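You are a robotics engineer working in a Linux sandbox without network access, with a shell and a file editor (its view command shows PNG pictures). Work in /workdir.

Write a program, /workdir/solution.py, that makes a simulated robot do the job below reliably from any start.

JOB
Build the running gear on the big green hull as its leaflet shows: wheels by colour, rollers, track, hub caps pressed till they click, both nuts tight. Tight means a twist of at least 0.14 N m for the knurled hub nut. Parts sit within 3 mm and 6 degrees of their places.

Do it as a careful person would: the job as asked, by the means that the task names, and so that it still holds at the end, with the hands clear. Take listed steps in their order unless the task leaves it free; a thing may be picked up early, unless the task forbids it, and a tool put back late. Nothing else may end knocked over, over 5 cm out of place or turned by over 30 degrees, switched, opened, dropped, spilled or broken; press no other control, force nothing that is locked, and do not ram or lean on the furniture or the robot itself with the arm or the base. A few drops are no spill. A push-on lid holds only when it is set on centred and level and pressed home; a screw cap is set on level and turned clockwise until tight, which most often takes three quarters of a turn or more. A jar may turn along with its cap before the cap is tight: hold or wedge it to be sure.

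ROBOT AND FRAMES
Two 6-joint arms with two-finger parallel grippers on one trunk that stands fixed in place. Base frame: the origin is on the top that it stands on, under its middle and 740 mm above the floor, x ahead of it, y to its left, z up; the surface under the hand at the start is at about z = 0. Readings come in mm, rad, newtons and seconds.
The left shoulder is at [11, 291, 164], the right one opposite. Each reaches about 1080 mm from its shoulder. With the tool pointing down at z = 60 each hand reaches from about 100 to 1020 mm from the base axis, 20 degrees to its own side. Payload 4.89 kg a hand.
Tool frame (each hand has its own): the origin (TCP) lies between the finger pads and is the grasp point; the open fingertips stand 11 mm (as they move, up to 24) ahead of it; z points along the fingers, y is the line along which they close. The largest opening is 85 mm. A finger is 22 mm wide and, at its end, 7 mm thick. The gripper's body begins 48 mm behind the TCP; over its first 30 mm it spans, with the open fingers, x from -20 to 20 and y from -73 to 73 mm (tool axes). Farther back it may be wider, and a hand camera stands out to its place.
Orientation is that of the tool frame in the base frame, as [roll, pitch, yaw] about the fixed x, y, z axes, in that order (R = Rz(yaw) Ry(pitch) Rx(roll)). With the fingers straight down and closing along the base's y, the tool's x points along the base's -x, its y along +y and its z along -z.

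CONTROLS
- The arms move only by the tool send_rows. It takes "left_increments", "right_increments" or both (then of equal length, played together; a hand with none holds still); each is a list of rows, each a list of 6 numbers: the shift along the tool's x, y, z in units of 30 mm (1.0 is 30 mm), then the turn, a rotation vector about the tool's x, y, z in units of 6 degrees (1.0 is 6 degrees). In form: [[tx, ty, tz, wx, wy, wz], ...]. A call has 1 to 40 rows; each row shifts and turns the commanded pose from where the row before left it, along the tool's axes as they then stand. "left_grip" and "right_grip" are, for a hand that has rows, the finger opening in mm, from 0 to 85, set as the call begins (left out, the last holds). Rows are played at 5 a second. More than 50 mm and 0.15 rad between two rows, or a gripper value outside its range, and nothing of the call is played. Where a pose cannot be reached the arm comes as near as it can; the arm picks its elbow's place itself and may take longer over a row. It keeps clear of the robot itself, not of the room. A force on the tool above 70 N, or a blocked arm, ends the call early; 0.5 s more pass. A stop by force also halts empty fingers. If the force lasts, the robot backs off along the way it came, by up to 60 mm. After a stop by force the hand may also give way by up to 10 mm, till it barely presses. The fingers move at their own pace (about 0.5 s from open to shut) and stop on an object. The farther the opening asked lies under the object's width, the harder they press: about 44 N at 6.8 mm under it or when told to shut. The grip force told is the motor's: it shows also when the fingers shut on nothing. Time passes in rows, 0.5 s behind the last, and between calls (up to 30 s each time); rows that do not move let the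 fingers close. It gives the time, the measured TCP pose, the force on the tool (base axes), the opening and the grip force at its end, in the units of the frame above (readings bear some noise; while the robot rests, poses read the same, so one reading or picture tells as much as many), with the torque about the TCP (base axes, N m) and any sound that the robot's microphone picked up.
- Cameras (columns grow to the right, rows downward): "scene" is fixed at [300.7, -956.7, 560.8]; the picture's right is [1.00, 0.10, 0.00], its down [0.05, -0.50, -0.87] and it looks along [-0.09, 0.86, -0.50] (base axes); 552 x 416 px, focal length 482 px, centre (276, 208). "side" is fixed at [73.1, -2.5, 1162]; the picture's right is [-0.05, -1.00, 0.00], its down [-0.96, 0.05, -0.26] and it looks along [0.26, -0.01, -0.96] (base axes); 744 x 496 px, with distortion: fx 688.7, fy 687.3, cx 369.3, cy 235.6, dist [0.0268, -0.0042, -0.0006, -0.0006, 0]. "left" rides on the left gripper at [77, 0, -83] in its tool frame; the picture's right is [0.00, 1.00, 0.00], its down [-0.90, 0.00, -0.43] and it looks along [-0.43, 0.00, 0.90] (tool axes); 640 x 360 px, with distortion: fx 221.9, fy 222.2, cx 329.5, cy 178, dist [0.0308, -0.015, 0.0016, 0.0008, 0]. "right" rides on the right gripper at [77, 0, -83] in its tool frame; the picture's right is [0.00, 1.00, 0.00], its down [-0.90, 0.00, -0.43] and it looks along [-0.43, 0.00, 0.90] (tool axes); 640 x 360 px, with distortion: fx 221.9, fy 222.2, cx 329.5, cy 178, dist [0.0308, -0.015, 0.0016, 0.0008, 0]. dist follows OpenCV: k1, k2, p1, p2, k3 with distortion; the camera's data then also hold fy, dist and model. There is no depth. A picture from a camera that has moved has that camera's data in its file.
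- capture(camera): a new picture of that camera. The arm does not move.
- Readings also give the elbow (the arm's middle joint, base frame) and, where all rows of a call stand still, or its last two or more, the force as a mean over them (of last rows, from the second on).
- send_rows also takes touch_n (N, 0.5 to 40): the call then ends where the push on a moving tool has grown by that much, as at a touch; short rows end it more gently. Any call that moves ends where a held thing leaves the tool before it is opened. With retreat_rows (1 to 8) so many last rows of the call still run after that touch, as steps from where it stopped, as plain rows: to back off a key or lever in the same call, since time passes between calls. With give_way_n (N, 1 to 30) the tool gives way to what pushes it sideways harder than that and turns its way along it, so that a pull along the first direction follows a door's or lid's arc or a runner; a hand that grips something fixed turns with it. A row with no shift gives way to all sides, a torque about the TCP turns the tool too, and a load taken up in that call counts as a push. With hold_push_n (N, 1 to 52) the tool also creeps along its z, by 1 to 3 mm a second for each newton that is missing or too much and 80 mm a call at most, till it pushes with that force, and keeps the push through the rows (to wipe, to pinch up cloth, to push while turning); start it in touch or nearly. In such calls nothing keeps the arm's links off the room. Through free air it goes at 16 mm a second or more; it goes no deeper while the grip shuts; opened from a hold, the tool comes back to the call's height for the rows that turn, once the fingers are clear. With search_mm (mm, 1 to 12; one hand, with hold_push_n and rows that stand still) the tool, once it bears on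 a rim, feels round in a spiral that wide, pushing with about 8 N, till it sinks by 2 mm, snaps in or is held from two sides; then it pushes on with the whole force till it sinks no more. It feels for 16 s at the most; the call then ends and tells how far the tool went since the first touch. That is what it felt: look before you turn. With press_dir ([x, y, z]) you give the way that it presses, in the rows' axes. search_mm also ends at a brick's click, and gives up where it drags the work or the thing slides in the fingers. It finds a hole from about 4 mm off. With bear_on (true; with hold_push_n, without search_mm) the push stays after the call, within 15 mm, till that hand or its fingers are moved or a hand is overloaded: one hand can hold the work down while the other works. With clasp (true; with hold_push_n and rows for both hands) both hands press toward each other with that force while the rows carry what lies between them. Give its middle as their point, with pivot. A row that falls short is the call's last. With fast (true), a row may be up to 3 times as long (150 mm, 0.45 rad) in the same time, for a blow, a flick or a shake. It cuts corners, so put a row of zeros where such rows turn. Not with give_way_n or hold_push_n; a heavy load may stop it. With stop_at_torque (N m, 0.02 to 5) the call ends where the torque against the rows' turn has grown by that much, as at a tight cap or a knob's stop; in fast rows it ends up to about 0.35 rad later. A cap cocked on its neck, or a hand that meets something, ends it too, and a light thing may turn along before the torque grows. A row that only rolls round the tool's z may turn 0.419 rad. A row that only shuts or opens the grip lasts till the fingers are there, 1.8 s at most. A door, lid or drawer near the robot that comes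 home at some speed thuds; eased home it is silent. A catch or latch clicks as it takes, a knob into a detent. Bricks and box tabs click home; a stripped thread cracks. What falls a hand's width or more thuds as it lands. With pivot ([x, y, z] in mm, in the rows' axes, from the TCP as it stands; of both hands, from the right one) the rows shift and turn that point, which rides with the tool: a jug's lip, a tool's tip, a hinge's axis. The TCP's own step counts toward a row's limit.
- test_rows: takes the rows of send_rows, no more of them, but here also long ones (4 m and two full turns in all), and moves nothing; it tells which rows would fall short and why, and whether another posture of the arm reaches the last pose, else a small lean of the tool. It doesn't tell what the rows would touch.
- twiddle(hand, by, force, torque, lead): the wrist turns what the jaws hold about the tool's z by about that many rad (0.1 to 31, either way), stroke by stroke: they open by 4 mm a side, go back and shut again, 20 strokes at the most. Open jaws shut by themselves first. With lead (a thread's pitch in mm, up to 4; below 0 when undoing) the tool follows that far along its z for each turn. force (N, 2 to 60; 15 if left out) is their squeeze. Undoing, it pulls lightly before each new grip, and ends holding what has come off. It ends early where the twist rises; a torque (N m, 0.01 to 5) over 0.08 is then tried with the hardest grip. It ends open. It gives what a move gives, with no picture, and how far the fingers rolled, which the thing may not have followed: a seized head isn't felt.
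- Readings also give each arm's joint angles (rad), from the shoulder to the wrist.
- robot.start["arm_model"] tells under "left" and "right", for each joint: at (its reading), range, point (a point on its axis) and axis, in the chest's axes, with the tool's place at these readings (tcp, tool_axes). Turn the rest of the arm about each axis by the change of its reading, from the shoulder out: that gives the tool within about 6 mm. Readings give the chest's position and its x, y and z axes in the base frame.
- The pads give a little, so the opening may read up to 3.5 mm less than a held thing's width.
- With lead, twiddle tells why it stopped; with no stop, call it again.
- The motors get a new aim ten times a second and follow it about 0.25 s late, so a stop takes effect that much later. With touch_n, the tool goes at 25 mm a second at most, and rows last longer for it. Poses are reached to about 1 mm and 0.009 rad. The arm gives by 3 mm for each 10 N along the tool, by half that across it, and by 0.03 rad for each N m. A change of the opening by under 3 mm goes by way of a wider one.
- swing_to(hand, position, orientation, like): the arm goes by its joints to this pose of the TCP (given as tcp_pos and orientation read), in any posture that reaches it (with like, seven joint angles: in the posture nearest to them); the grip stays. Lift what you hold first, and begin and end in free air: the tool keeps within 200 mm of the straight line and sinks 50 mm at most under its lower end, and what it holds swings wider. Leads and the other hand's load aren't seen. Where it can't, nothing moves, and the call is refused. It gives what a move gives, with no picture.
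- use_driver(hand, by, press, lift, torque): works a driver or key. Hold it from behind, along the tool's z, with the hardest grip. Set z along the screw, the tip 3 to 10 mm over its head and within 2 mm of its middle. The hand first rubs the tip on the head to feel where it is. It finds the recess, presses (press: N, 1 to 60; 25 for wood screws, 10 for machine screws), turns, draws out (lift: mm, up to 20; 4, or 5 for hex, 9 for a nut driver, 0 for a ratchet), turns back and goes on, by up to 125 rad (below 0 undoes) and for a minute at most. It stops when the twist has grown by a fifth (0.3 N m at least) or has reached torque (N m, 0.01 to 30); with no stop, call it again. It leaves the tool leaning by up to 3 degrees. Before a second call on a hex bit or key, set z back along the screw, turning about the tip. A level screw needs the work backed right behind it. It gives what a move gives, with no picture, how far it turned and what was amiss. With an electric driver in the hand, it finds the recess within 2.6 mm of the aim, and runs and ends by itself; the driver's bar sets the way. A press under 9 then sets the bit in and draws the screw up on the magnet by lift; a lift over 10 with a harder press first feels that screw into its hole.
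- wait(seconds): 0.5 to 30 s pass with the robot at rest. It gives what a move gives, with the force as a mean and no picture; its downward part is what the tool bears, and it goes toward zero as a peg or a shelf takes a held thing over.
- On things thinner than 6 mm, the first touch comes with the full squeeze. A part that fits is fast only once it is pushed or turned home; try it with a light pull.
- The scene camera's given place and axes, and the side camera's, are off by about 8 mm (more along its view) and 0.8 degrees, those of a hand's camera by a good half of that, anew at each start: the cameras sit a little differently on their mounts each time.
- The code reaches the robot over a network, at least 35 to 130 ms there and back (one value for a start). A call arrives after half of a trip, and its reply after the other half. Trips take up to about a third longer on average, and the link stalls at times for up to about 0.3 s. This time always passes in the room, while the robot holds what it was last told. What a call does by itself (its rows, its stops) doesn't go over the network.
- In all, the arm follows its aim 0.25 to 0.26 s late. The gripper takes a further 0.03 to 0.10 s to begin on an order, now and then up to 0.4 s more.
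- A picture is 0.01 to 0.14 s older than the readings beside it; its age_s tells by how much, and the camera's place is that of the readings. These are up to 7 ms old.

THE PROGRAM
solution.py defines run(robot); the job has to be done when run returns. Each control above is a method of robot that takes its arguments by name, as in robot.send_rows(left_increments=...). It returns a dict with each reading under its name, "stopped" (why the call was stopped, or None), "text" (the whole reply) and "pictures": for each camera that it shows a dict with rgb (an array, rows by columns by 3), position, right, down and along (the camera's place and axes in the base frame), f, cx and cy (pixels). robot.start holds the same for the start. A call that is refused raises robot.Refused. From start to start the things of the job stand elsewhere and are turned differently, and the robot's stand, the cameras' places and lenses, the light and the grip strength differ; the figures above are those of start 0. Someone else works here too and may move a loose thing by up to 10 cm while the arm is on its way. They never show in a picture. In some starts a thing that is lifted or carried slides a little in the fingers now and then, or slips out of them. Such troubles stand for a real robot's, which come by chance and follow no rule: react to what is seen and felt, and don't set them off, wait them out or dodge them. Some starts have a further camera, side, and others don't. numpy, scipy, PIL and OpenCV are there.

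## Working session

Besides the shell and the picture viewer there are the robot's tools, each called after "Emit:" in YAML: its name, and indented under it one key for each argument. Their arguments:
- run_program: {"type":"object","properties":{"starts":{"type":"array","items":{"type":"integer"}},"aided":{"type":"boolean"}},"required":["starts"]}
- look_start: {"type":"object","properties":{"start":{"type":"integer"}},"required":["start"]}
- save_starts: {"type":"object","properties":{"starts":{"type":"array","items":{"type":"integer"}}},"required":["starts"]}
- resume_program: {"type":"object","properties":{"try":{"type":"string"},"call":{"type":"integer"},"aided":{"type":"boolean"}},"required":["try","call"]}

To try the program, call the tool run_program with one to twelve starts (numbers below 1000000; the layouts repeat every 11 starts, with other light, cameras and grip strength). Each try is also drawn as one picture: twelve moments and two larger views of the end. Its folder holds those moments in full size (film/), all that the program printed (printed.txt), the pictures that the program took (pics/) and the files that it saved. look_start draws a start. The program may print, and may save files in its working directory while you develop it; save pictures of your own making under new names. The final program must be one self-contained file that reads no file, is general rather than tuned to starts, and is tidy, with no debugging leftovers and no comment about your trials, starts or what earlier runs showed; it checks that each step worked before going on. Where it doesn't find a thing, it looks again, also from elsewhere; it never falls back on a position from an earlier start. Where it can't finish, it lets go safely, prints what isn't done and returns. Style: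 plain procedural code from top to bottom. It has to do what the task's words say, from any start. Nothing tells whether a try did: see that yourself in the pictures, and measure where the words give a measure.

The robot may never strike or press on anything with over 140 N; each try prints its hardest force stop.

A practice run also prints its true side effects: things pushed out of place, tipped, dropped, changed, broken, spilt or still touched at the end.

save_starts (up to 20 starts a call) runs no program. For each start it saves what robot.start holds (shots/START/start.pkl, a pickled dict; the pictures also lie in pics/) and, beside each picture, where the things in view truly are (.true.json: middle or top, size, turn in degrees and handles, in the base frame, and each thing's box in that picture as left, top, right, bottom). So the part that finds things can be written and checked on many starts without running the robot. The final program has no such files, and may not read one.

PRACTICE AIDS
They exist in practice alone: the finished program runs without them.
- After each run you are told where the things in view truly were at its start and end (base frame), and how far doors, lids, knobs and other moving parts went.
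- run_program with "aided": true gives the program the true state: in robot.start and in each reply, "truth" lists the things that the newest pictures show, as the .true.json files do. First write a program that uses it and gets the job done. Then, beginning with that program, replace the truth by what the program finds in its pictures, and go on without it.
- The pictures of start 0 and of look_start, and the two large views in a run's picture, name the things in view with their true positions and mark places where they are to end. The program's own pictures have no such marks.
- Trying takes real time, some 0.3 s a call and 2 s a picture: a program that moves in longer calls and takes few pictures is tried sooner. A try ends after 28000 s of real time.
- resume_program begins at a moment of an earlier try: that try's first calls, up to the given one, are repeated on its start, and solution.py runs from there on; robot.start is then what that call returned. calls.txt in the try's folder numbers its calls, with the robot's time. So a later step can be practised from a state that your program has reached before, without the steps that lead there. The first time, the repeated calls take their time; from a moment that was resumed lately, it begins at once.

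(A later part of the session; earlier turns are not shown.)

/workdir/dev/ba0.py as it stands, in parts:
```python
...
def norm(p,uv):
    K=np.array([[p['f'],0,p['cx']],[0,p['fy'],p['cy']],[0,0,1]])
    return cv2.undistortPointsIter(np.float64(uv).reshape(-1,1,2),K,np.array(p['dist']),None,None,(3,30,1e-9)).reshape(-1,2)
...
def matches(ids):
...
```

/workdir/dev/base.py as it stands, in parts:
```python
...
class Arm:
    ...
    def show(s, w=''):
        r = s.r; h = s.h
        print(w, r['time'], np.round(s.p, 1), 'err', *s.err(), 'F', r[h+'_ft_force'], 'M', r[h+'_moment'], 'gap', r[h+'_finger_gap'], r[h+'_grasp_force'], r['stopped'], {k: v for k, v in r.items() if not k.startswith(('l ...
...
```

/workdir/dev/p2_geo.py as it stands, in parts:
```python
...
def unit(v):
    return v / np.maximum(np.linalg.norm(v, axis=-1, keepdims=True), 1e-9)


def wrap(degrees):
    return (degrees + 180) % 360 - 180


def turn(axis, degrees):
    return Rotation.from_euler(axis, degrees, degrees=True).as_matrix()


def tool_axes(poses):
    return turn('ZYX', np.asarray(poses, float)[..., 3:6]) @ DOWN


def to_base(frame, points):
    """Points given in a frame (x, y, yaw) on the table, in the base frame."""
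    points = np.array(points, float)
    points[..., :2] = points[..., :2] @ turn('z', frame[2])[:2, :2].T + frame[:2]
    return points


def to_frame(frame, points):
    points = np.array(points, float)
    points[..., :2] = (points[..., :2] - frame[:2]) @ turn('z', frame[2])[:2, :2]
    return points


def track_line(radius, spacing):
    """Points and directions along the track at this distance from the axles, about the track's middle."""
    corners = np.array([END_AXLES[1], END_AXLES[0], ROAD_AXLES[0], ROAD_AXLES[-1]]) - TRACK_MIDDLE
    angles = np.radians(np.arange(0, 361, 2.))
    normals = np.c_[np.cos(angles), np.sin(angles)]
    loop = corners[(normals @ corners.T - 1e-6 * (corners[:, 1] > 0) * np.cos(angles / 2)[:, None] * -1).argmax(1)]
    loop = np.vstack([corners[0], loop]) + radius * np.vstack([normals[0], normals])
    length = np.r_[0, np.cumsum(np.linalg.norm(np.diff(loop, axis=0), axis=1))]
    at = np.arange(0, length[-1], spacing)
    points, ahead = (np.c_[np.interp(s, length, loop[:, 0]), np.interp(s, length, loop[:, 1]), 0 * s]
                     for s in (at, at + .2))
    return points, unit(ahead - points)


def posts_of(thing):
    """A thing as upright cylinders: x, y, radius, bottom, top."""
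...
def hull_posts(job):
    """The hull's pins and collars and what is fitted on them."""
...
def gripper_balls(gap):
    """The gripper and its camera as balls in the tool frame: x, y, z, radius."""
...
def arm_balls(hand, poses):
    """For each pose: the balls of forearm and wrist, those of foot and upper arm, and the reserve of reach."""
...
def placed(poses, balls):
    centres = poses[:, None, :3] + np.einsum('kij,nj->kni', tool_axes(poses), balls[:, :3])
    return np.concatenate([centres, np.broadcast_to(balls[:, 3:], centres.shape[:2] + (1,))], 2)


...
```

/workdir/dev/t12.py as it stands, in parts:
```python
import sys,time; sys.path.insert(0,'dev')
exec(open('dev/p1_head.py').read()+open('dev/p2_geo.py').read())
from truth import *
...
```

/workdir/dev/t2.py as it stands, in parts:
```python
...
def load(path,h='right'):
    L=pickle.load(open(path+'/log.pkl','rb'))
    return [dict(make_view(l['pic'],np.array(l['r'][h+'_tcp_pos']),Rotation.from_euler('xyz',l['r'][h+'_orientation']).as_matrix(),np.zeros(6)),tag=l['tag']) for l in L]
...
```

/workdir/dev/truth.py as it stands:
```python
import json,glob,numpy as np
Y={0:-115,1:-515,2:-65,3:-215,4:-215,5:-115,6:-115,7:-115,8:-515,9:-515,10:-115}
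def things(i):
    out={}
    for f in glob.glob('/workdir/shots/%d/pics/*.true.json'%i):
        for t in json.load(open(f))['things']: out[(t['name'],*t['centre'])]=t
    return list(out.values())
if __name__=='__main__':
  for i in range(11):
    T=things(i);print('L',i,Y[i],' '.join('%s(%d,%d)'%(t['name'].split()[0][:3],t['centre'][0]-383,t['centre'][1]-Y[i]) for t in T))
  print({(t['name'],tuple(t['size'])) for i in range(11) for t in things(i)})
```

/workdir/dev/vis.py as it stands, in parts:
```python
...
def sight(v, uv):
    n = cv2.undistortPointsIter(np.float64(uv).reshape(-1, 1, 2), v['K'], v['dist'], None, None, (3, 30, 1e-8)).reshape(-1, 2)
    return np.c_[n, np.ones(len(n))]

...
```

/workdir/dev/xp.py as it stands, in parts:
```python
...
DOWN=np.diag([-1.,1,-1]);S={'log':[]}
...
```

```bash
cd /workdir && python3 - <<'E'
s=open('dev/p2_geo.py').read()
a=s.index("    angles = np.radians(np.arange(0, 361, 2.))");b=s.index("    length = np.r_[0")
s=s[:a]+"""    angles = np.radians(np.arange(-1e-3, 360, 1.))
    normals = np.c_[np.cos(angles), np.sin(angles)]
    loop = corners[(normals @ corners.T).argmax(1)] + radius * normals
"""+s[b:]
open('dev/p2_geo.py','w').write(s)
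E
cat > dev/p3_vis.py <<'E'
# ---------------------------------------------------------------- cameras

def mounted(view, mount):
    """The view with its camera set on the tool; mount corrects the camera's turn (mrad) and place."""
    place, axes = view['tool']
    return dict(view, place=place + axes @ (CAMERA_PLACE + mount[3:]),
                axes=axes @ CAMERA_AXES @ Rotation.from_rotvec(mount[:3] / 1000).as_matrix())


def make_view(picture, reading, hand, mount):
    lens = np.array([[picture['f'], 0, picture['cx'] - .5], [0, picture.get('fy', picture['f']), picture['cy'] - .5],
                     [0, 0, 1]])
    soft = cv2.GaussianBlur(np.sqrt(picture['rgb'].astype(np.float32)), (0, 0), .6)
    pose, gap = read_pose(reading, hand), min(reading[hand + '_finger_gap'], 85)
    robot = [placed(pose[None], gripper_balls(gap))[0][gripper_balls(gap)[:, 0] < 20], arm_balls(hand, pose[None])[1][0]]
    robot += [balls[0] for balls in arm_balls(OTHER[hand], read_pose(reading, OTHER[hand])[None])[:2]]
    view = dict(rgb=picture['rgb'], soft=soft, lens=lens, dist=np.array(picture.get('dist', np.zeros(5)), float),
                tool=(pose[:3], tool_axes(pose)), robot=np.vstack(robot))
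    return mounted(view, mount)


def read_pose(reading, hand):
    """The measured pose, its yaw counted on through the wrist's turn."""
    axes = turn('xyz', np.degrees(reading[hand + '_orientation']))
    yaw, pitch, roll = Rotation.from_matrix(axes @ DOWN).as_euler('ZYX', degrees=True)
    joints = np.degrees(reading[hand + '_joint angles'])
    by_joints = (joints[0] - joints[-1]) * (1 if hand == 'right' else -1)
    return np.r_[reading[hand + '_tcp_pos'], by_joints + wrap(yaw - by_joints), pitch, roll]


def project(view, points):
    seen = (np.asarray(points, float) - view['place']) @ view['axes']
    depth = np.maximum(seen[..., 2], 1e-6)
    x, y = seen[..., 0] / depth, seen[..., 1] / depth
    r = np.minimum(x * x + y * y, 3.5)
    k1, k2, p1, p2 = view['dist'][:4]
    stretch = 1 + k1 * r + k2 * r * r
    bent = np.stack([x * stretch + 2 * p1 * x * y + p2 * (r + 2 * x * x),
                     y * stretch + p1 * (r + 2 * y * y) + 2 * p2 * x * y], -1)
    bent[r >= 3.5] = -9
    return bent * np.diag(view['lens'])[:2] + view['lens'][:2, 2]


def in_picture(view, pixels, border):
    return ((pixels > border) & (pixels < np.array(view['rgb'].shape[1::-1]) - 1 - border)).all(-1)


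def sight_lines(view, pixels):
    flat = cv2.undistortPointsIter(np.float64(pixels).reshape(-1, 1, 2), view['lens'], view['dist'], None, None,
                                   (3, 30, 1e-8)).reshape(-1, 2)
    return np.c_[flat, np.ones(len(flat))]


def sample(image, pixels):
    pixels = np.float32(pixels)
    return cv2.remap(image, pixels[..., 0], pixels[..., 1], cv2.INTER_LINEAR)


def behind_blocks(blocks, eye, points, margin):
    hidden = np.zeros(len(points), bool)
    for block in blocks:
        shear = np.array([[1, 0, 0], [0, 1, 0], [-block[6], 0, 1]])
        start, ray = eye @ shear, (points - eye) @ shear + 1e-9
        a, b = (block[0:6:2] - margin - start) / ray, (block[1:6:2] + margin - start) / ray
        hidden |= np.maximum(np.minimum(a, b).max(1), 0) < np.minimum(np.maximum(a, b).min(1), 1)
    return hidden


def behind_balls(balls, eye, points, margin):
    rays, centres = np.float32(unit(points - eye)), balls[:, :3] - eye
    far = np.linalg.norm(centres, axis=1)
    cones = np.sqrt(np.maximum(far ** 2 - (balls[:, 3] + margin) ** 2, 1)) / far
    return ((rays @ np.float32(unit(centres)).T > np.float32(cones))
            & (far < np.linalg.norm(points - eye, axis=1)[:, None])).any(1)


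def behind_posts(posts, eye, points, margin):
    posts, ray = np.reshape(posts, (-1, 5)), (points - eye)[:, None] + 1e-9
    a, b = (posts[:, 3] - margin - eye[2]) / ray[..., 2], (posts[:, 4] + margin - eye[2]) / ray[..., 2]
    first, last = np.minimum(a, b), np.minimum(np.maximum(a, b), 1)
    axis = posts[:, :2] - eye[:2]
    nearest = np.clip((axis * ray[..., :2]).sum(2) / (ray[..., :2] ** 2).sum(2), first, last)
    apart = np.linalg.norm(nearest[..., None] * ray[..., :2] - axis, axis=2)
    return ((first < last) & (apart < posts[:, 2] + margin)).any(1)


def behind_furniture(job, eye, points, margin):
    hidden = behind_blocks(CAMERA_POST, eye, points, margin)
    for frame, blocks in ((job['hull'], HULL_BLOCKS), (job['bench'], BENCH_BLOCKS)):
        hidden |= behind_blocks(blocks, to_frame(frame, eye), to_frame(frame, points), margin)
    return hidden


def calibrate(views):
    """The camera's mount that best agrees with the features matched between views; None if they are too few."""
    sift, features = cv2.SIFT_create(1500, contrastThreshold=.012, enable_precise_upscale=True), []
    for view in views:
        keys, marks = sift.detectAndCompute(cv2.cvtColor(view['rgb'], cv2.COLOR_RGB2GRAY), None)
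        lines = sight_lines(view, [key.pt for key in keys])
        free = ~behind_balls(view['robot'], view['place'], view['place'] + 300 * lines @ view['axes'].T, 8)
        features.append((lines[free], np.sqrt(marks[free] / marks[free].sum(1, keepdims=True))))
    pairs = []
    for a in range(len(views)):
        for b in range(a):
            if np.linalg.norm(views[a]['place'] - views[b]['place']) > 60:
                alike = features[a][1] @ features[b][1].T
                mate = alike.argmax(1)
                second, first = (1.000001 - np.partition(alike, -2, axis=1)[:, -2:]).T
                for i in np.nonzero((alike.argmax(0)[mate] == np.arange(len(mate))) & (first < .64 * second))[0]:
                    pairs.append([a, b, *features[a][0][i], *features[b][0][mate[i]]])

    def off_line(mount, pairs):
        cameras = [mounted(view, mount) for view in views]
        places, axes = np.array([c['place'] for c in cameras]), np.array([c['axes'] for c in cameras])
        a, b = pairs[:, :2].T.astype(int)
        u, w = np.einsum('nij,nj->ni', axes[a], pairs[:, 2:5]), np.einsum('nij,nj->ni', axes[b], pairs[:, 5:8])
        base = places[b] - places[a]
        slopes = np.c_[np.einsum('nji,nj->ni', axes[a], np.cross(w, base))[:, :2],
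                       np.einsum('nji,nj->ni', axes[b], np.cross(base, u))[:, :2]]
        return views[0]['lens'][0, 0] * (base * np.cross(u, w)).sum(1) / np.linalg.norm(slopes, axis=1)

    mount, pairs = np.zeros(6), np.array(pairs)
    for scale in (4, 1.5, .6, .3):
        pairs = pairs[abs(off_line(mount, pairs)) < 5 * scale] if len(pairs) else pairs
        if len(pairs) < 200:
            return None
        mount = least_squares(off_line, mount, args=(pairs,), loss='cauchy', f_scale=scale).x
    return mount


# ---------------------------------------------------------------- fitting outlines to pictures

def circle_edge(centre, radius, angles):
    c, s = np.cos(angles), np.sin(angles)
    return np.c_[centre + radius * np.c_[c, s, 0 * c], -s, c, 0 * c]


def straight_edge(a, b, count):
    a, b = np.array(a, float), np.array(b, float)
    return np.c_[a + (b - a) * ((np.arange(count) + .5) / count)[:, None], np.tile(unit(b - a), (count, 1))]


def post_edges(post, eye, spacing=2.):
    """Where an upright cylinder stands out against its background: points and directions along the edge."""
    x, y, radius, low, high = post
    away = np.array([x, y]) - eye[:2]
    heading, far = np.arctan2(away[1], away[0]), np.linalg.norm(away)
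    angles = np.linspace(-np.pi, np.pi, max(12, int(2 * np.pi * radius / spacing)), endpoint=False)
    facing = radius + far * np.cos(angles) < 0
    edges = [circle_edge([x, y, high], radius, heading + angles[~facing]),
             circle_edge([x, y, low], radius, heading + angles[facing])]
    if far > 2 * radius and high - low > 6:
        for angle in heading + np.array([1, -1]) * np.arccos(-radius / far):
            side = x + radius * np.cos(angle), y + radius * np.sin(angle)
            edges.append(straight_edge([*side, low + 1], [*side, high - 1], int((high - low) / spacing / 1.5)))
    return np.vstack(edges)


def find_edges(view, edges, reach):
    """Looks across each expected edge: where the picture's edge lies, its normal and how much to trust it."""
    pixels = project(view, edges[:, :3])
    along = unit(project(view, edges[:, :3] + .1 * edges[:, 3:]) - pixels)
    normal, steps = along[:, ::-1] * [-1, 1], np.arange(-reach - 1, reach + 1.01, .25)
    grid = pixels[:, None] + steps[:, None] * normal[:, None]
    profile = sum(sample(view['soft'], grid + k * along[:, None]) for k in (-1, 0, 1)) / 3
    slope, steps = np.linalg.norm(profile[:, 4:] - profile[:, :-4], axis=2), steps[2:-2]
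    peak = (slope[:, 1:-1] >= slope[:, :-2]) & (slope[:, 1:-1] >= slope[:, 2:])
    best, rows = (slope[:, 1:-1] * peak / (1 + (steps[1:-1] / reach) ** 2)).argmax(1) + 1, np.arange(len(edges))
    around = np.clip(best[:, None] + np.arange(-4, 5), 0, len(steps) - 1)
    weight = np.maximum(slope[rows[:, None], around] - .6 * slope[rows, best, None], 1e-9)
    shift = (weight * steps[around]).sum(1) / weight.sum(1)
    return pixels + shift[:, None] * normal, normal, np.minimum(slope[rows, best] / .8, 1) * peak[rows, best - 1]


def in_sight(view, edges):
    keep = in_picture(view, project(view, edges[:, :3]), 6)
    return edges[keep & ~behind_balls(view['robot'], view['place'], edges[:, :3], 2)]


def fit_outline(sights, move, spread, reaches):
    """Fits the shift that move(shift, points) applies to the edges of sights, [(view, edges)].

    spread is how large each number of the shift may be expected to be.  Returns the shift and the share of the
    edges that were met in the pictures.
    """
    sights, shift = [(view, edges) for view, edges in sights if len(edges) > 5], np.zeros(len(spread))
    if not sights:
        return shift, 0

    def look(edges, view, reach):
        points = move(shift, edges[:, :3])
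        return find_edges(view, np.c_[points, move(shift, edges[:, :3] + edges[:, 3:]) - points], reach)

    def misses(trial):
        return np.concatenate([((project(view, move(trial, edges[:, :3])) - pixels) * normal).sum(1)
                               for (view, edges), (pixels, normal, _) in zip(sights, found)])

    def cost(trial):
        miss = misses(trial) / (.15 * reach + .15)
        return np.r_[np.sqrt(trust) * miss / (1 + miss * miss) ** .35, trial / np.array(spread)]

    for reach in reaches:
        found = [look(edges, view, reach) for view, edges in sights]
        trust = np.concatenate([f[2] for f in found])
        shift = least_squares(lambda x: cost(x - 1), shift + 1, method='lm', max_nfev=60).x - 1
    return shift, np.mean((abs(misses(shift)) < .8) & (trust > .3))


def slide_about(pivot):
    """A move for fit_outline: along x and y, and about the upright through the pivot."""
    def move(shift, points):
        return to_base(np.r_[pivot[:2] + shift[:2], shift[2]], points - [*pivot[:2], 0])
    return move


# ---------------------------------------------------------------- finding the hull

def spot_hull(view):
    """The hull's frame, roughly, from the green top of its side, and how well it matches."""
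    step = 3.
    xs, ys = np.arange(200, 650, step), np.arange(-950, 500, step)
    grid = np.dstack([*np.meshgrid(xs, ys, indexing='ij'), np.full((len(xs), len(ys)), HULL_TOP)])
    light = np.log(cv2.GaussianBlur(view['rgb'], (0, 0), .8).astype(np.float32) + 8)
    green = light[..., 1] - (light[..., 0] + light[..., 2]) / 2
    green = sample(np.clip((green - np.median(green)) / .08, 0, 1), project(view, grid))
    best = (-1, None)
    for yaw in np.arange(-20, 21, 1.):
        inside = np.zeros((81, 161), np.uint8)
        outline = to_base(np.array([0, 0, yaw]), HULL_OUTLINE) / step + [40, 80]
        cv2.fillPoly(inside, [np.int32(np.round(outline[:, ::-1] * 16))], 1, shift=4)
        rim = cv2.dilate(inside, np.ones((11, 11))) - inside
        match = cv2.filter2D(green, -1, np.float32(inside / inside.sum() - rim / rim.sum()), borderType=0)
        i, j = np.unravel_index(match.argmax(), match.shape)
        if match[i, j] > best[0]:
            best = (match[i, j], np.array([xs[i], ys[j], yaw]))
    return best[1], best[0]


def hull_edges(job, view, held=()):
    """The edges of the hull and of the round parts on it that this view should show."""
    eye, posts = view['place'], np.array(hull_posts(job))
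    corners = to_base(job['hull'], np.c_[HULL_OUTLINE, np.full(len(HULL_OUTLINE), HULL_TOP)])
    edges = [straight_edge(corners[0], corners[-1], 60), straight_edge(corners[0], corners[1], 6),
             straight_edge(corners[-2], corners[-1], 6)]
    edges += [post_edges(post - [0, 0, 0, 0, 3 * (post[2] == 3)], eye)[slice(None) if post[2] > 3 else slice(12, None)]
              for post in posts if post[2] >= 3]
    edges = in_sight(view, np.vstack(edges))
    return edges[~behind_posts(posts, eye, edges[:, :3], -.3) & ~behind_posts(held, eye, edges[:, :3], 2)]


def fit_hull(job, views, reaches, held=()):
    """The hull's frame as these views show it, and the share of its edges that they confirm."""
    shift, share = fit_outline([(view, hull_edges(job, view, held)) for view in views], slide_about(job['hull']),
                               [2, 2, .5], reaches)
    return job['hull'] + shift, share


# ---------------------------------------------------------------- finding loose parts

def table_plan(job, view):
    """The view drawn down onto the table: its tint against the bare table, how unlike it that is, what is in sight."""
    eye = view['place']
    step = max(.7, eye[2] / 280)
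    low, high = job['bench'][:2] + TABLE[0], job['bench'][:2] + TABLE[1]
    low, high = np.maximum(low + 3, eye[:2] - 1.3 * eye[2] - 40), np.minimum(high - 3, eye[:2] + 1.3 * eye[2] + 40)
    xs, ys = (low[k] + step * np.arange(max(3, int((high[k] - low[k]) / step / 3)) * 3) for k in (0, 1))
    grid = np.dstack([*np.meshgrid(xs, ys, indexing='ij'), np.zeros((len(xs), len(ys)))])
    pixels = project(view, grid)
    light = np.log(sample(view['rgb'], pixels).astype(np.float32) + 4)
    coarse = grid[1::3, 1::3].reshape(-1, 3)
    free = in_picture(view, pixels[1::3, 1::3], 3).ravel()
    free[free] = ~(behind_furniture(job, eye, coarse[free], 2) | behind_balls(view['robot'], eye, coarse[free], 2)
                   | behind_blocks(np.array([[-23, 46, -197, 197, 140, 186, 0]]), to_frame(job['hull'], eye),
                                   to_frame(job['hull'], coarse[free]), 0))
    free = free.reshape(len(xs) // 3, len(ys) // 3)
    bare = light[1::3, 1::3]
    blueness = bare[..., 2] - bare[..., 0]
    plain = free & (blueness > .08) & (blueness < .55) & (bare[..., 1] > np.log(45))
    if plain.sum() < 50:
        return None
    usual = np.median(bare[plain], 0)
    plain &= abs(blueness - usual[2] + usual[0]) < .12
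    for width in (40, 20):
        weight = cv2.GaussianBlur(np.float32(plain), (0, 0), width / step / 3)[..., None]
        local = (cv2.GaussianBlur(bare * plain[..., None], (0, 0), width / step / 3) + .01 * usual) / (weight + .01)
        plain &= (bare - local).mean(2) > -.35
    tint = light - cv2.resize(np.float32(local), None, fx=3, fy=3)
    hue = np.hypot(tint[..., 2] - tint[..., 0], 1.5 * tint[..., 1] - .75 * (tint[..., 0] + tint[..., 2]))
    odd = np.clip(np.maximum((hue - .06) / .2, (-tint.mean(2) - .3) / .4), 0, 1)
    free = np.kron(free, np.ones((3, 3), bool))
    return dict(view=view, origin=low, step=step, tint=tint, odd=np.float32(odd * free), free=np.float32(free))


def plan_cells(plan, points):
    """The cells (column, row) of the plan at which these points appear."""
    eye = plan['view']['place']
    below = eye[:2] + (points[..., :2] - eye[:2]) * (eye[2] / (eye[2] - points[..., 2:]))
    return ((below - plan['origin']) / plan['step'])[..., ::-1]


def match_shape(plan, shape, spot):
    """Slides the silhouette of an upright part round a spot: the best match and the place of its foot."""
    angles, size = np.radians(np.arange(0, 360, 15)), int(62 / plan['step'])
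    middle = np.r_[spot, SHAPES[shape][-1][2] / 2]
    centre = plan_cells(plan, middle)
    rims = np.vstack([circle_edge([*spot, z], r, angles)[:, :3] for r, low, high in SHAPES[shape] for z in (low, high)])
    outline = plan_cells(plan, rims) - centre
    half = int(abs(outline).max() + 5 / plan['step'])
    inside = np.zeros((2 * half + 1,) * 2, np.uint8)
    cv2.fillConvexPoly(inside, cv2.convexHull(np.int32(np.round((outline + half) * 16))), 1, shift=4)
    depth, apart = (cv2.distanceTransform(m, cv2.DIST_L2, 3) * plan['step'] for m in (inside, 1 - inside))
    inner, rim = np.float32((depth > 1.2) * (1 + 3 * (depth < 5))), np.float32((apart > 1.2) & (apart < 5))
    size = 2 * (half + int(10 / plan['step'])) + 1
    odd, free = (cv2.getRectSubPix(plan[key], (size, size), tuple(map(float, centre))) for key in ('odd', 'free'))
    odd_in, free_in, odd_rim, free_rim = (cv2.matchTemplate(image, mask / mask.sum(), cv2.TM_CCORR)
                                          for mask in (inner, rim) for image in (odd, free))
    match = odd_in / np.maximum(free_in, .75) - odd_rim / np.maximum(free_rim, .1) - np.maximum(.6 - free_rim, 0)
    match = cv2.GaussianBlur(match, (0, 0), .8)
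    i, j = np.unravel_index(match.argmax(), match.shape)
    eye = plan['view']['place']
    return match[i, j], np.r_[spot + (np.array([i, j]) - len(match) // 2) * plan['step'] * (1 - middle[2] / eye[2]), 0]


def name_by_colour(shape, tint):
    """The kind of part that has this shape and this tint against the table, or None."""
    shade, warmth, green = tint.mean(), tint[0] - tint[2], tint[1] - (tint[0] + tint[2]) / 2
    if shape == 'wheel':
        if warmth < -.12:
            return 'idler'
        if green > .12 and warmth < 1.1:
            return 'green wheel'
        if warmth > .95 and green < -.15:
            return 'drive wheel'
        if warmth > .5 and shade > -.5:
            return 'tan wheel'
        return 'dark wheel' if warmth < .5 and shade < -.45 else None
    if shape == 'nut':
        return 'nut' if warmth > .9 and green > 0 else None
    if shape == 'cap':
        return 'cap' if .15 < warmth < .7 and shade > -.15 else None
    return 'roller' if warmth < .5 and shade < -.15 else None


def top_tint(plan, shape, at):
    radius, _, top = SHAPES[shape][-1]
    face = np.vstack([circle_edge(at + [0, 0, top], radius * k, np.radians(np.arange(0, 360, 20)))[:, :3]
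                      for k in (.55, .7, .8)])
    cells = plan_cells(plan, face)[None]
    return np.median(sample(plan['tint'], cells)[0], 0)


def see_parts(plan):
    """The round parts that stand on the table in this plan."""
    depth = cv2.distanceTransform(np.uint8(cv2.medianBlur(plan['odd'], 5) > .5), cv2.DIST_L2, 5) * plan['step']
    width = 2 * int(8 / plan['step']) + 1
    peaks = np.argwhere((depth >= cv2.dilate(depth, np.ones((width, width)))) & (depth > 3.5) & (depth < 34))
    eye, tried, parts = plan['view']['place'], [], []
    for i, j in peaks[np.argsort(-depth[tuple(peaks.T)])]:
        below = plan['origin'] + plan['step'] * np.array([i, j])
        if any(np.linalg.norm(below - other) < 10 for other in tried):
            continue
        tried.append(below)
        for shape in SHAPES:
            if .4 < depth[i, j] / SHAPES[shape][0][0] < 1.7:
                match, at = match_shape(plan, shape, below + (eye[:2] - below) * SHAPES[shape][-1][2] / 2 / eye[2])
                kind = name_by_colour(shape, top_tint(plan, shape, at)) if match > .55 else None
                if kind:
                    parts.append(dict(kind=kind, at=at, match=match, range=np.linalg.norm(at - eye)))
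    kept = []
    for part in sorted(parts, key=lambda part: -part['match']):
        if not any(overlap(part, other) for other in kept):
            kept.append(part)
    return kept


def overlap(a, b):
    reach = sum(WIDTH[SHAPE_OF[thing['kind']]] for thing in (a, b)) / 2
    return np.linalg.norm(a['at'][:2] - b['at'][:2]) < .8 * reach


def see_track(plan):
    """The track, if this plan shows most of it."""
    scale, eye = 2.5 / plan['step'], plan['view']['place']
    dark = plan['odd'] * (plan['tint'].mean(2) < -.45)
    dark = cv2.dilate(np.float32(dark), np.ones((2, 2)))
    dark = cv2.resize(dark, None, fx=1 / scale, fy=1 / scale, interpolation=cv2.INTER_AREA)
    grow, best = eye[2] / (eye[2] - TRACK_HEIGHT / 2), (0, None, None)
    lines = [(track_line(radius, 4)[0][:, :2], weight) for radius, weight in ((20.5, 1), (7, -.5), (34, -.5))]
    for yaw in np.arange(-90, 90, 1.5):
        stencil = np.zeros((181, 181), np.float32)
        for line, weight in lines:
            cells = np.int32(np.round(to_base(np.array([0, 0, yaw]), line) * grow / 2.5 + 90))
            np.add.at(stencil, tuple(cells.T), weight / len(cells))
        for flip in (0, 180):
            match = cv2.filter2D(dark, -1, stencil[::-1, ::-1].copy() if flip else stencil, borderType=0)
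            i, j = np.unravel_index(match.argmax(), match.shape)
            if match[i, j] > best[0]:
                best = (match[i, j], plan['origin'] + (np.array([i, j]) + .5) * 2.5 - plan['step'] / 2, yaw + flip)
    match, below, yaw = best
    if match < .45:
        return None
    at = np.r_[eye[:2] + (below - eye[:2]) / grow, 0]
    return dict(kind='track', at=at, yaw=yaw, match=match, range=np.linalg.norm(at - eye))


def track_edges(thing, view):
    """Of each stretch of the track, the foot of the side that faces the camera and the top of the other side."""
    frame, edges = np.r_[thing['at'][:2], thing['yaw']], []
    for radius, outward in ((TRACK_OUTSIDE, 1), (TRACK_INSIDE, -1)):
        points, along = track_line(radius, 4)
        normal = outward * along[:, [1, 0, 2]] * [1, -1, 0]
        facing = ((to_frame(frame, view['place']) - points) * normal).sum(1) > 0
        points[:, 2] = thing['at'][2] + np.where(facing, 0, TRACK_HEIGHT)
        edges.append(np.c_[to_base(frame, points), to_base(frame * [0, 0, 1], along)])
    return np.vstack(edges)


def thing_edges(thing, view):
    if thing['kind'] == 'track':
        return in_sight(view, track_edges(thing, view))
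    eye, posts = view['place'], np.array(posts_of(thing))
    edges = [post_edges(post, eye, 1.5) for post in posts[thing['kind'] == 'drive wheel':]]
    if SHAPE_OF[thing['kind']] in ('wheel', 'nut'):
        edges.append(circle_edge(posts[-1, [0, 1, 4]], 3.6, np.radians(np.arange(0, 360, 12))))
    edges = in_sight(view, np.vstack(edges))
    return edges[~behind_posts(posts, eye, edges[:, :3], -.2)]


def measure(job, thing, views, reaches=(3, 1.5, 1.5)):
    """The thing at the place that its edges show, and the share of the edges that were met."""
    sights = []
    for view in views:
        edges = thing_edges(thing, view)
        sights.append((view, edges[~behind_furniture(job, view['place'], edges[:, :3], 1)]))
    is_track = thing['kind'] == 'track'
    shift, share = fit_outline(sights, slide_about(thing['at']), [3, 3, 1 if is_track else .01], reaches)
    moved = dict(thing, at=thing['at'] + [*shift[:2], 0])
    return dict(moved, yaw=thing['yaw'] + shift[2]) if is_track else moved, share


E
cat > dev/off.py <<'E'
import sys,time,pickle,glob; sys.path.insert(0,'/workdir/dev')
exec(''.join(open(f).read() for f in sorted(glob.glob('/workdir/dev/p[0-9]_*.py'))))
from truth import *
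np.set_printoptions(precision=2,suppress=True,linewidth=170)
K={'road':'wheel','idle':'idler','toot':'drive wheel','retu':'roller','hub ':'cap','moul':'track'}
def views_of(run,mounts):
    L=pickle.load(open(run+'/log.pkl','rb'))
    return [dict(make_view(l['pic'],l['r'],l.get('hand','right'),mounts if not isinstance(mounts,dict) else mounts[l['hand']]),tag=l['tag']) for l in L]
def mkjob(i,loose=False):
    job=dict(hull=np.array([383.,Y[i],0]),bench=np.array([383.,Y[i],0]),fitted=[],loose=[])
    if loose:
        col=iter(['dark wheel','green wheel','tan wheel']*2)
        job['loose']=[dict(kind=K[t['name'][:4]] if t['name'][:4]!='road' else next(col),at=np.r_[t['centre'][:2],0.],yaw=t['yaw']+90) for t in things(i)]
    return job
def draw(view,edges,sc=3):
    a=cv2.resize(view['rgb'][:,:,::-1],None,fx=sc,fy=sc,interpolation=2)
    for u in project(view,edges[:,:3]): cv2.circle(a,tuple(np.int32((u+.5)*sc)),1,(0,0,255),-1)
    return a[::-1,::-1].copy()
M=pickle.load(open('/workdir/dev/mounts.pkl','rb'))
E
cat > dev/t16.py <<'E'
exec(open('dev/off.py').read())
from multiprocessing import Pool
cv2.setNumThreads(1)
def one(i):
    V=views_of('runs/005_start%d'%i,M[i][1]);job=mkjob(i);T=mkjob(i,1)['loose'];out=[];tm=np.zeros(3)
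    for k in range(len(V)):
        t=time.time();plan=table_plan(job,V[k]);t1=time.time()
        if plan is None: continue
        P=see_parts(plan);t2=time.time()
        tr=see_track(plan) if k in(13,15,16) else None;tm+=[t1-t,t2-t1,time.time()-t2]
        for p in P+([tr] if tr else []):
            q,share=measure(job,p,[V[k]])
            near=min(T,key=lambda t:np.linalg.norm(t['at']-p['at']));d=np.linalg.norm(near['at']-p['at'])
            out.append(dict(p,i=i,k=k,share=share,fine=q,true=near if d<15 else None,tint=top_tint(plan,SHAPE_OF[p['kind']],p['at']) if p is not tr else None))
    return out,tm
if __name__=='__main__':
    R=Pool(2).map(one,range(11));pickle.dump(R,open('/tmp/R.pkl','wb'));print(R[0][1]/19)
    D=[d for r in R for d in r[0]]
    for kind in SHAPE_OF:
        A=[d for d in D if d['kind']==kind];G=[d for d in A if d['true']]
        print(kind,len(A),len(G),'wrong',sum(d['true']['kind']!=kind for d in G),'match',np.percentile([d['match'] for d in A],[0,5,50]),'share',np.percentile([d['share'] for d in A],[0,5,50]))
        if G: print('   err',np.percentile([np.linalg.norm(d['at']-d['true']['at']) for d in G],[50,95,100]),np.percentile([np.linalg.norm(d['fine']['at']-d['true']['at']) for d in G],[50,95,100]))
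        if kind!='track':
            t=np.array([d['tint'] for d in A]);f=np.c_[t.mean(1),t[:,0]-t[:,2],t[:,1]-(t[:,0]+t[:,2])/2];print('   tint',np.percentile(f,[0,2,50,98,100],axis=0).T.round(2).tolist())
    for i in range(11):
        cl=[]
        for d in R[i][0]:
            c=[c for c in cl if c[0]['kind']==d['kind'] and np.linalg.norm(c[0]['at']-d['at'])<12]
            c[0].append(d) if c else cl.append([d])
        print(i,len(cl),' '.join('%s:%d'%(c[0]['kind'][:4],len(c))+('' if c[0]['true'] or (len(c)>2 and c[0]['kind'] in('cap','nut')) else '(%d,%d k%d m%.2f s%.2f)'%(*(c[0]['at'][:2]-[383,Y[i]]),c[0]['k'],c[0]['match'],c[0]['share'])) for c in sorted(cl,key=lambda c:c[0]['kind'])))
E
time OMP_NUM_THREADS=1 python3 dev/t16.py
```

```text
[0.21 0.29 0.39]
dark wheel 140 140 wrong 2 match [0.56 0.64 0.75] share [0.36 0.41 0.52]
   err [0.94 2.18 3.49] [1.83 4.14 5.43]
   tint [[-1.36, -1.33, -1.13, -0.78, -0.62], [0.1, 0.12, 0.18, 0.23, 0.23], [-0.07, -0.06, -0.04, -0.02, -0.01]]
green wheel 135 135 wrong 0 match [0.6  0.68 0.75] share [0.46 0.52 0.69]
   err [0.83 1.71 2.55] [0.87 1.97 3.07]
   tint [[-0.88, -0.84, -0.69, -0.53, -0.51], [0.36, 0.37, 0.48, 0.56, 0.57], [0.2, 0.2, 0.29, 0.33, 0.37]]
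tan wheel 109 109 wrong 0 match [0.6  0.72 0.78] share [0.5  0.54 0.71]
   err [0.82 1.44 4.63] [0.7  1.42 1.62]
   tint [[-0.38, -0.28, -0.21, -0.16, -0.15], [0.51, 0.54, 0.63, 0.7, 0.71], [-0.04, -0.03, -0.01, 0.0, 0.04]]
idler 73 73 wrong 0 match [0.56 0.62 0.73] share [0.39 0.42 0.57]
   err [0.86 2.1  3.17] [1.93 3.75 5.07]
   tint [[-0.89, -0.85, -0.71, -0.59, -0.59], [-0.56, -0.55, -0.46, -0.32, -0.24], [-0.09, -0.08, -0.05, -0.0, 0.03]]
drive wheel 93 93 wrong 0 match [0.56 0.7  0.78] share [0.46 0.57 0.8 ]
   err [1.28 2.92 4.73] [2.29 4.17 4.79]
   tint [[-1.05, -1.01, -0.86, -0.75, -0.7], [0.98, 1.11, 1.33, 1.54, 1.64], [-0.33, -0.33, -0.29, -0.24, -0.23]]
roller 169 164 wrong 7 match [0.55 0.57 0.66] share [0.43 0.53 0.86]
   err [ 0.93  3.6  14.36] [ 0.76  2.88 15.12]
   tint [[-1.48, -1.14, -0.65, -0.41, -0.16], [-0.5, 0.04, 0.12, 0.44, 0.49], [-0.06, -0.05, -0.02, 0.01, 0.33]]
cap 390 269 wrong 0 match [0.55 0.57 0.65] share [0.44 0.51 0.61]
   err [0.83 1.74 2.72] [1.09 2.4  4.61]
   tint [[0.01, 0.06, 0.13, 0.18, 0.21], [0.2, 0.24, 0.3, 0.35, 0.37], [-0.03, -0.02, -0.01, 0.0, 0.01]]
nut 169 0 wrong 0 match [0.56 0.62 0.76] share [0.5  0.58 0.81]
   tint [[-0.85, -0.81, -0.57, -0.1, -0.06], [0.93, 1.0, 1.35, 1.56, 1.58], [0.11, 0.14, 0.28, 0.36, 0.37]]
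track 27 27 wrong 0 match [0.47 0.51 0.85] share [0.52 0.52 0.74]
   err [1.88 3.8  4.31] [1.15 2.02 2.54]
0 21 cap:8 cap:5 cap:9 cap:8 cap:4 cap:3 dark:12 dark:5 driv:10 gree:9 gree:4 idle:3 nut:9 nut:11 roll:4 roll:3 roll:5 roll:1(-203,377 k7 m0.60 s0.72) tan :5 tan :2 trac:3
1 22 cap:5 cap:7 cap:7 cap:4 cap:3 cap:2 dark:4 dark:4 driv:7 gree:6 gree:1 idle:14 nut:12 nut:4 roll:7 roll:1(81,-259 k2 m0.67 s0.56) roll:2 roll:1(-219,326 k7 m0.58 s0.53) roll:2 tan :9 tan :1 trac:3
2 20 cap:5 cap:3 cap:3 cap:8 cap:4 cap:6 dark:6 dark:3 driv:7 gree:9 gree:5 idle:3 nut:11 nut:3 roll:5 roll:10 roll:8 tan :7 tan :4 trac:2
3 20 cap:5 cap:9 cap:8 cap:9 cap:4 cap:7 dark:6 dark:3 driv:8 gree:10 gree:9 idle:10 nut:8 nut:9 roll:6 roll:1 roll:1 tan :4 tan :5 trac:1
4 23 cap:5 cap:9 cap:9 cap:7 cap:3 cap:3 dark:8 dark:3 driv:10 gree:7 gree:6 idle:3 nut:11 nut:5 roll:3 roll:11 roll:1(172,-275 k2 m0.64 s0.63) roll:4 roll:1 roll:1 tan :5 tan :3 trac:3
5 21 cap:4 cap:5 cap:4 cap:9 cap:10 cap:7 dark:8 dark:7 driv:10 gree:4 gree:5 idle:3 nut:6 nut:13 roll:5 roll:4 roll:9 roll:1 tan :9 tan :7 trac:2
6 22 cap:8 cap:5 cap:10 cap:4 cap:3 cap:4 dark:7 dark:4 dark:1 driv:6 gree:9 gree:3 idle:3 nut:5 nut:10 roll:5 roll:5 roll:2 roll:2 tan :5 tan :5 trac:3
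7 21 cap:5 cap:6 cap:5 cap:8 cap:6 cap:2 dark:14 dark:5 driv:9 gree:5 gree:7 idle:6 nut:10 nut:7 roll:4 roll:6 roll:1 roll:3 tan :6 tan :3 trac:3
8 20 cap:9 cap:7 cap:3 cap:3 cap:2(-182,-285 k3 m0.79 s0.58) cap:2 dark:7 dark:5 driv:7 gree:5 gree:9 idle:11 nut:4 nut:4 roll:3 roll:6 roll:3 tan :5 tan :7 trac:3
9 22 cap:14 cap:4 cap:6 cap:3 cap:2 cap:7 dark:8 dark:8 dark:1 driv:10 gree:9 gree:6 idle:3 nut:4 nut:12 roll:10 roll:4 roll:1(140,-265 k6 m0.65 s0.43) roll:2 tan :8 tan :1 trac:3
10 21 cap:3 cap:6 cap:8 cap:9 cap:13 cap:12 dark:8 dark:3 driv:9 gree:5 gree:2 idle:14 nut:5 nut:6 roll:3 roll:9 roll:1 roll:2 tan :5 tan :3 trac:1
real	3m47.140s
user	5m48.816s
sys	0m3.910s
```

```bash
cd /workdir && cat > dev/t17.py <<'E'
exec(open('dev/off.py').read())
job=mkjob(0);T=mkjob(0,1)['loose'];V=views_of('runs/006_start0',M[0][1]);W=views_of('runs/004_start0',M[0][1]);ims=[]
for v in [v for v in V if 'hover' in v['tag']]+[W[k] for k in (19,20,23,28,24,26,32,33)]:
    plan=table_plan(job,v)
    if plan is None: continue
    for p in see_parts(plan):
        if p['range']>200: continue
        q,share=measure(job,p,[v]);near=min(T,key=lambda t:np.linalg.norm(t['at']-p['at']))
        print(v['tag'],p['kind'],'%.2f %.2f'%(p['match'],share),(p['at']-near['at'])[:2],(q['at']-near['at'])[:2],int(p['range']))
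        a=draw(v,thing_edges(q,v),5);u=(np.array([640,360])-project(v,q['at'][None]+[0,0,9])[0]-.5)*5
        ims.append(cv2.getRectSubPix(np.uint8(255*(a/255.)**.7),(380,380),tuple(map(float,u))))
ims=(ims+[ims[0]*0]*15)[:15]
cv2.imwrite('v/a.png',np.vstack([np.hstack(ims[i:i+5]) for i in (0,5,10)]))
E
python3 dev/t17.py
```

```text
green hover green wheel 0.98 0.73 [-0.02  0.03] [0.48 0.02] 186
roller hover cap 0.97 0.73 [ 33.98 -27.83] [ 34.01 -27.77] 169
roller hover roller 0.94 0.76 [0.1  0.29] [0.85 0.07] 186
cap hover cap 0.97 0.63 [-0.14 -0.6 ] [-0.1  -1.16] 165
cap hover cap 0.93 0.58 [0.71 0.09] [0.5  0.12] 174
cap hover cap 0.92 0.60 [ -6.72 -47.88] [ -6.84 -48.76] 190
cap hover cap 0.92 0.60 [-0.76 -0.03] [-0.15  0.07] 181
idler hover tan wheel 0.99 0.74 [-0.54 -0.43] [-0.04  0.09] 194
idler hover idler 0.97 0.73 [-0.37 -0.1 ] [0.38 0.11] 184
nut hover nut 0.97 0.70 [71.1  -5.66] [70.67 -5.74] 183
nut hover roller 0.88 1.00 [-0.42 -0.35] [-0.03 -0.22] 166
 green wheel 0.93 0.67 [0.11 0.08] [0.65 0.05] 151
 green wheel 0.98 0.66 [ 0.27 -0.19] [ 0.58 -0.07] 151
 tan wheel 0.98 0.70 [-0.28 -0.2 ] [0.24 0.28] 169
 idler 0.94 0.66 [-0.29  0.52] [0.68 0.14] 158
 drive wheel 0.95 0.49 [-0.88 80.14] [-2.33 78.56] 176
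 dark wheel 0.97 0.60 [ 0.82 -0.38] [0.23 0.62] 164
 tan wheel 0.96 0.85 [0.08 0.51] [0.36 0.11] 160
 idler 0.89 0.71 [-1.22  1.15] [ 1.09 -0.26] 184
 roller 0.73 0.71 [13.32  5.  ] [13.78  5.07] 160
 nut 0.97 0.80 [78.07 39.83] [77.55 39.84] 160
 roller 0.94 0.69 [0.01 0.08] [-0.15 -0.38] 134
 roller 0.88 0.82 [ 0.8  -0.01] [0.63 0.42] 130
 nut 0.88 0.68 [71.14 -5.45] [70.84 -5.96] 158
 cap 0.97 0.61 [0.75 0.43] [0.3  0.77] 131
 cap 0.93 0.58 [ -6.62 -47.09] [ -6.7  -46.97] 143
 cap 0.91 0.47 [-0.43 -0.08] [0.2  0.05] 141
 cap 0.86 0.60 [ 33.03 -27.52] [ 33.98 -27.61] 151
```

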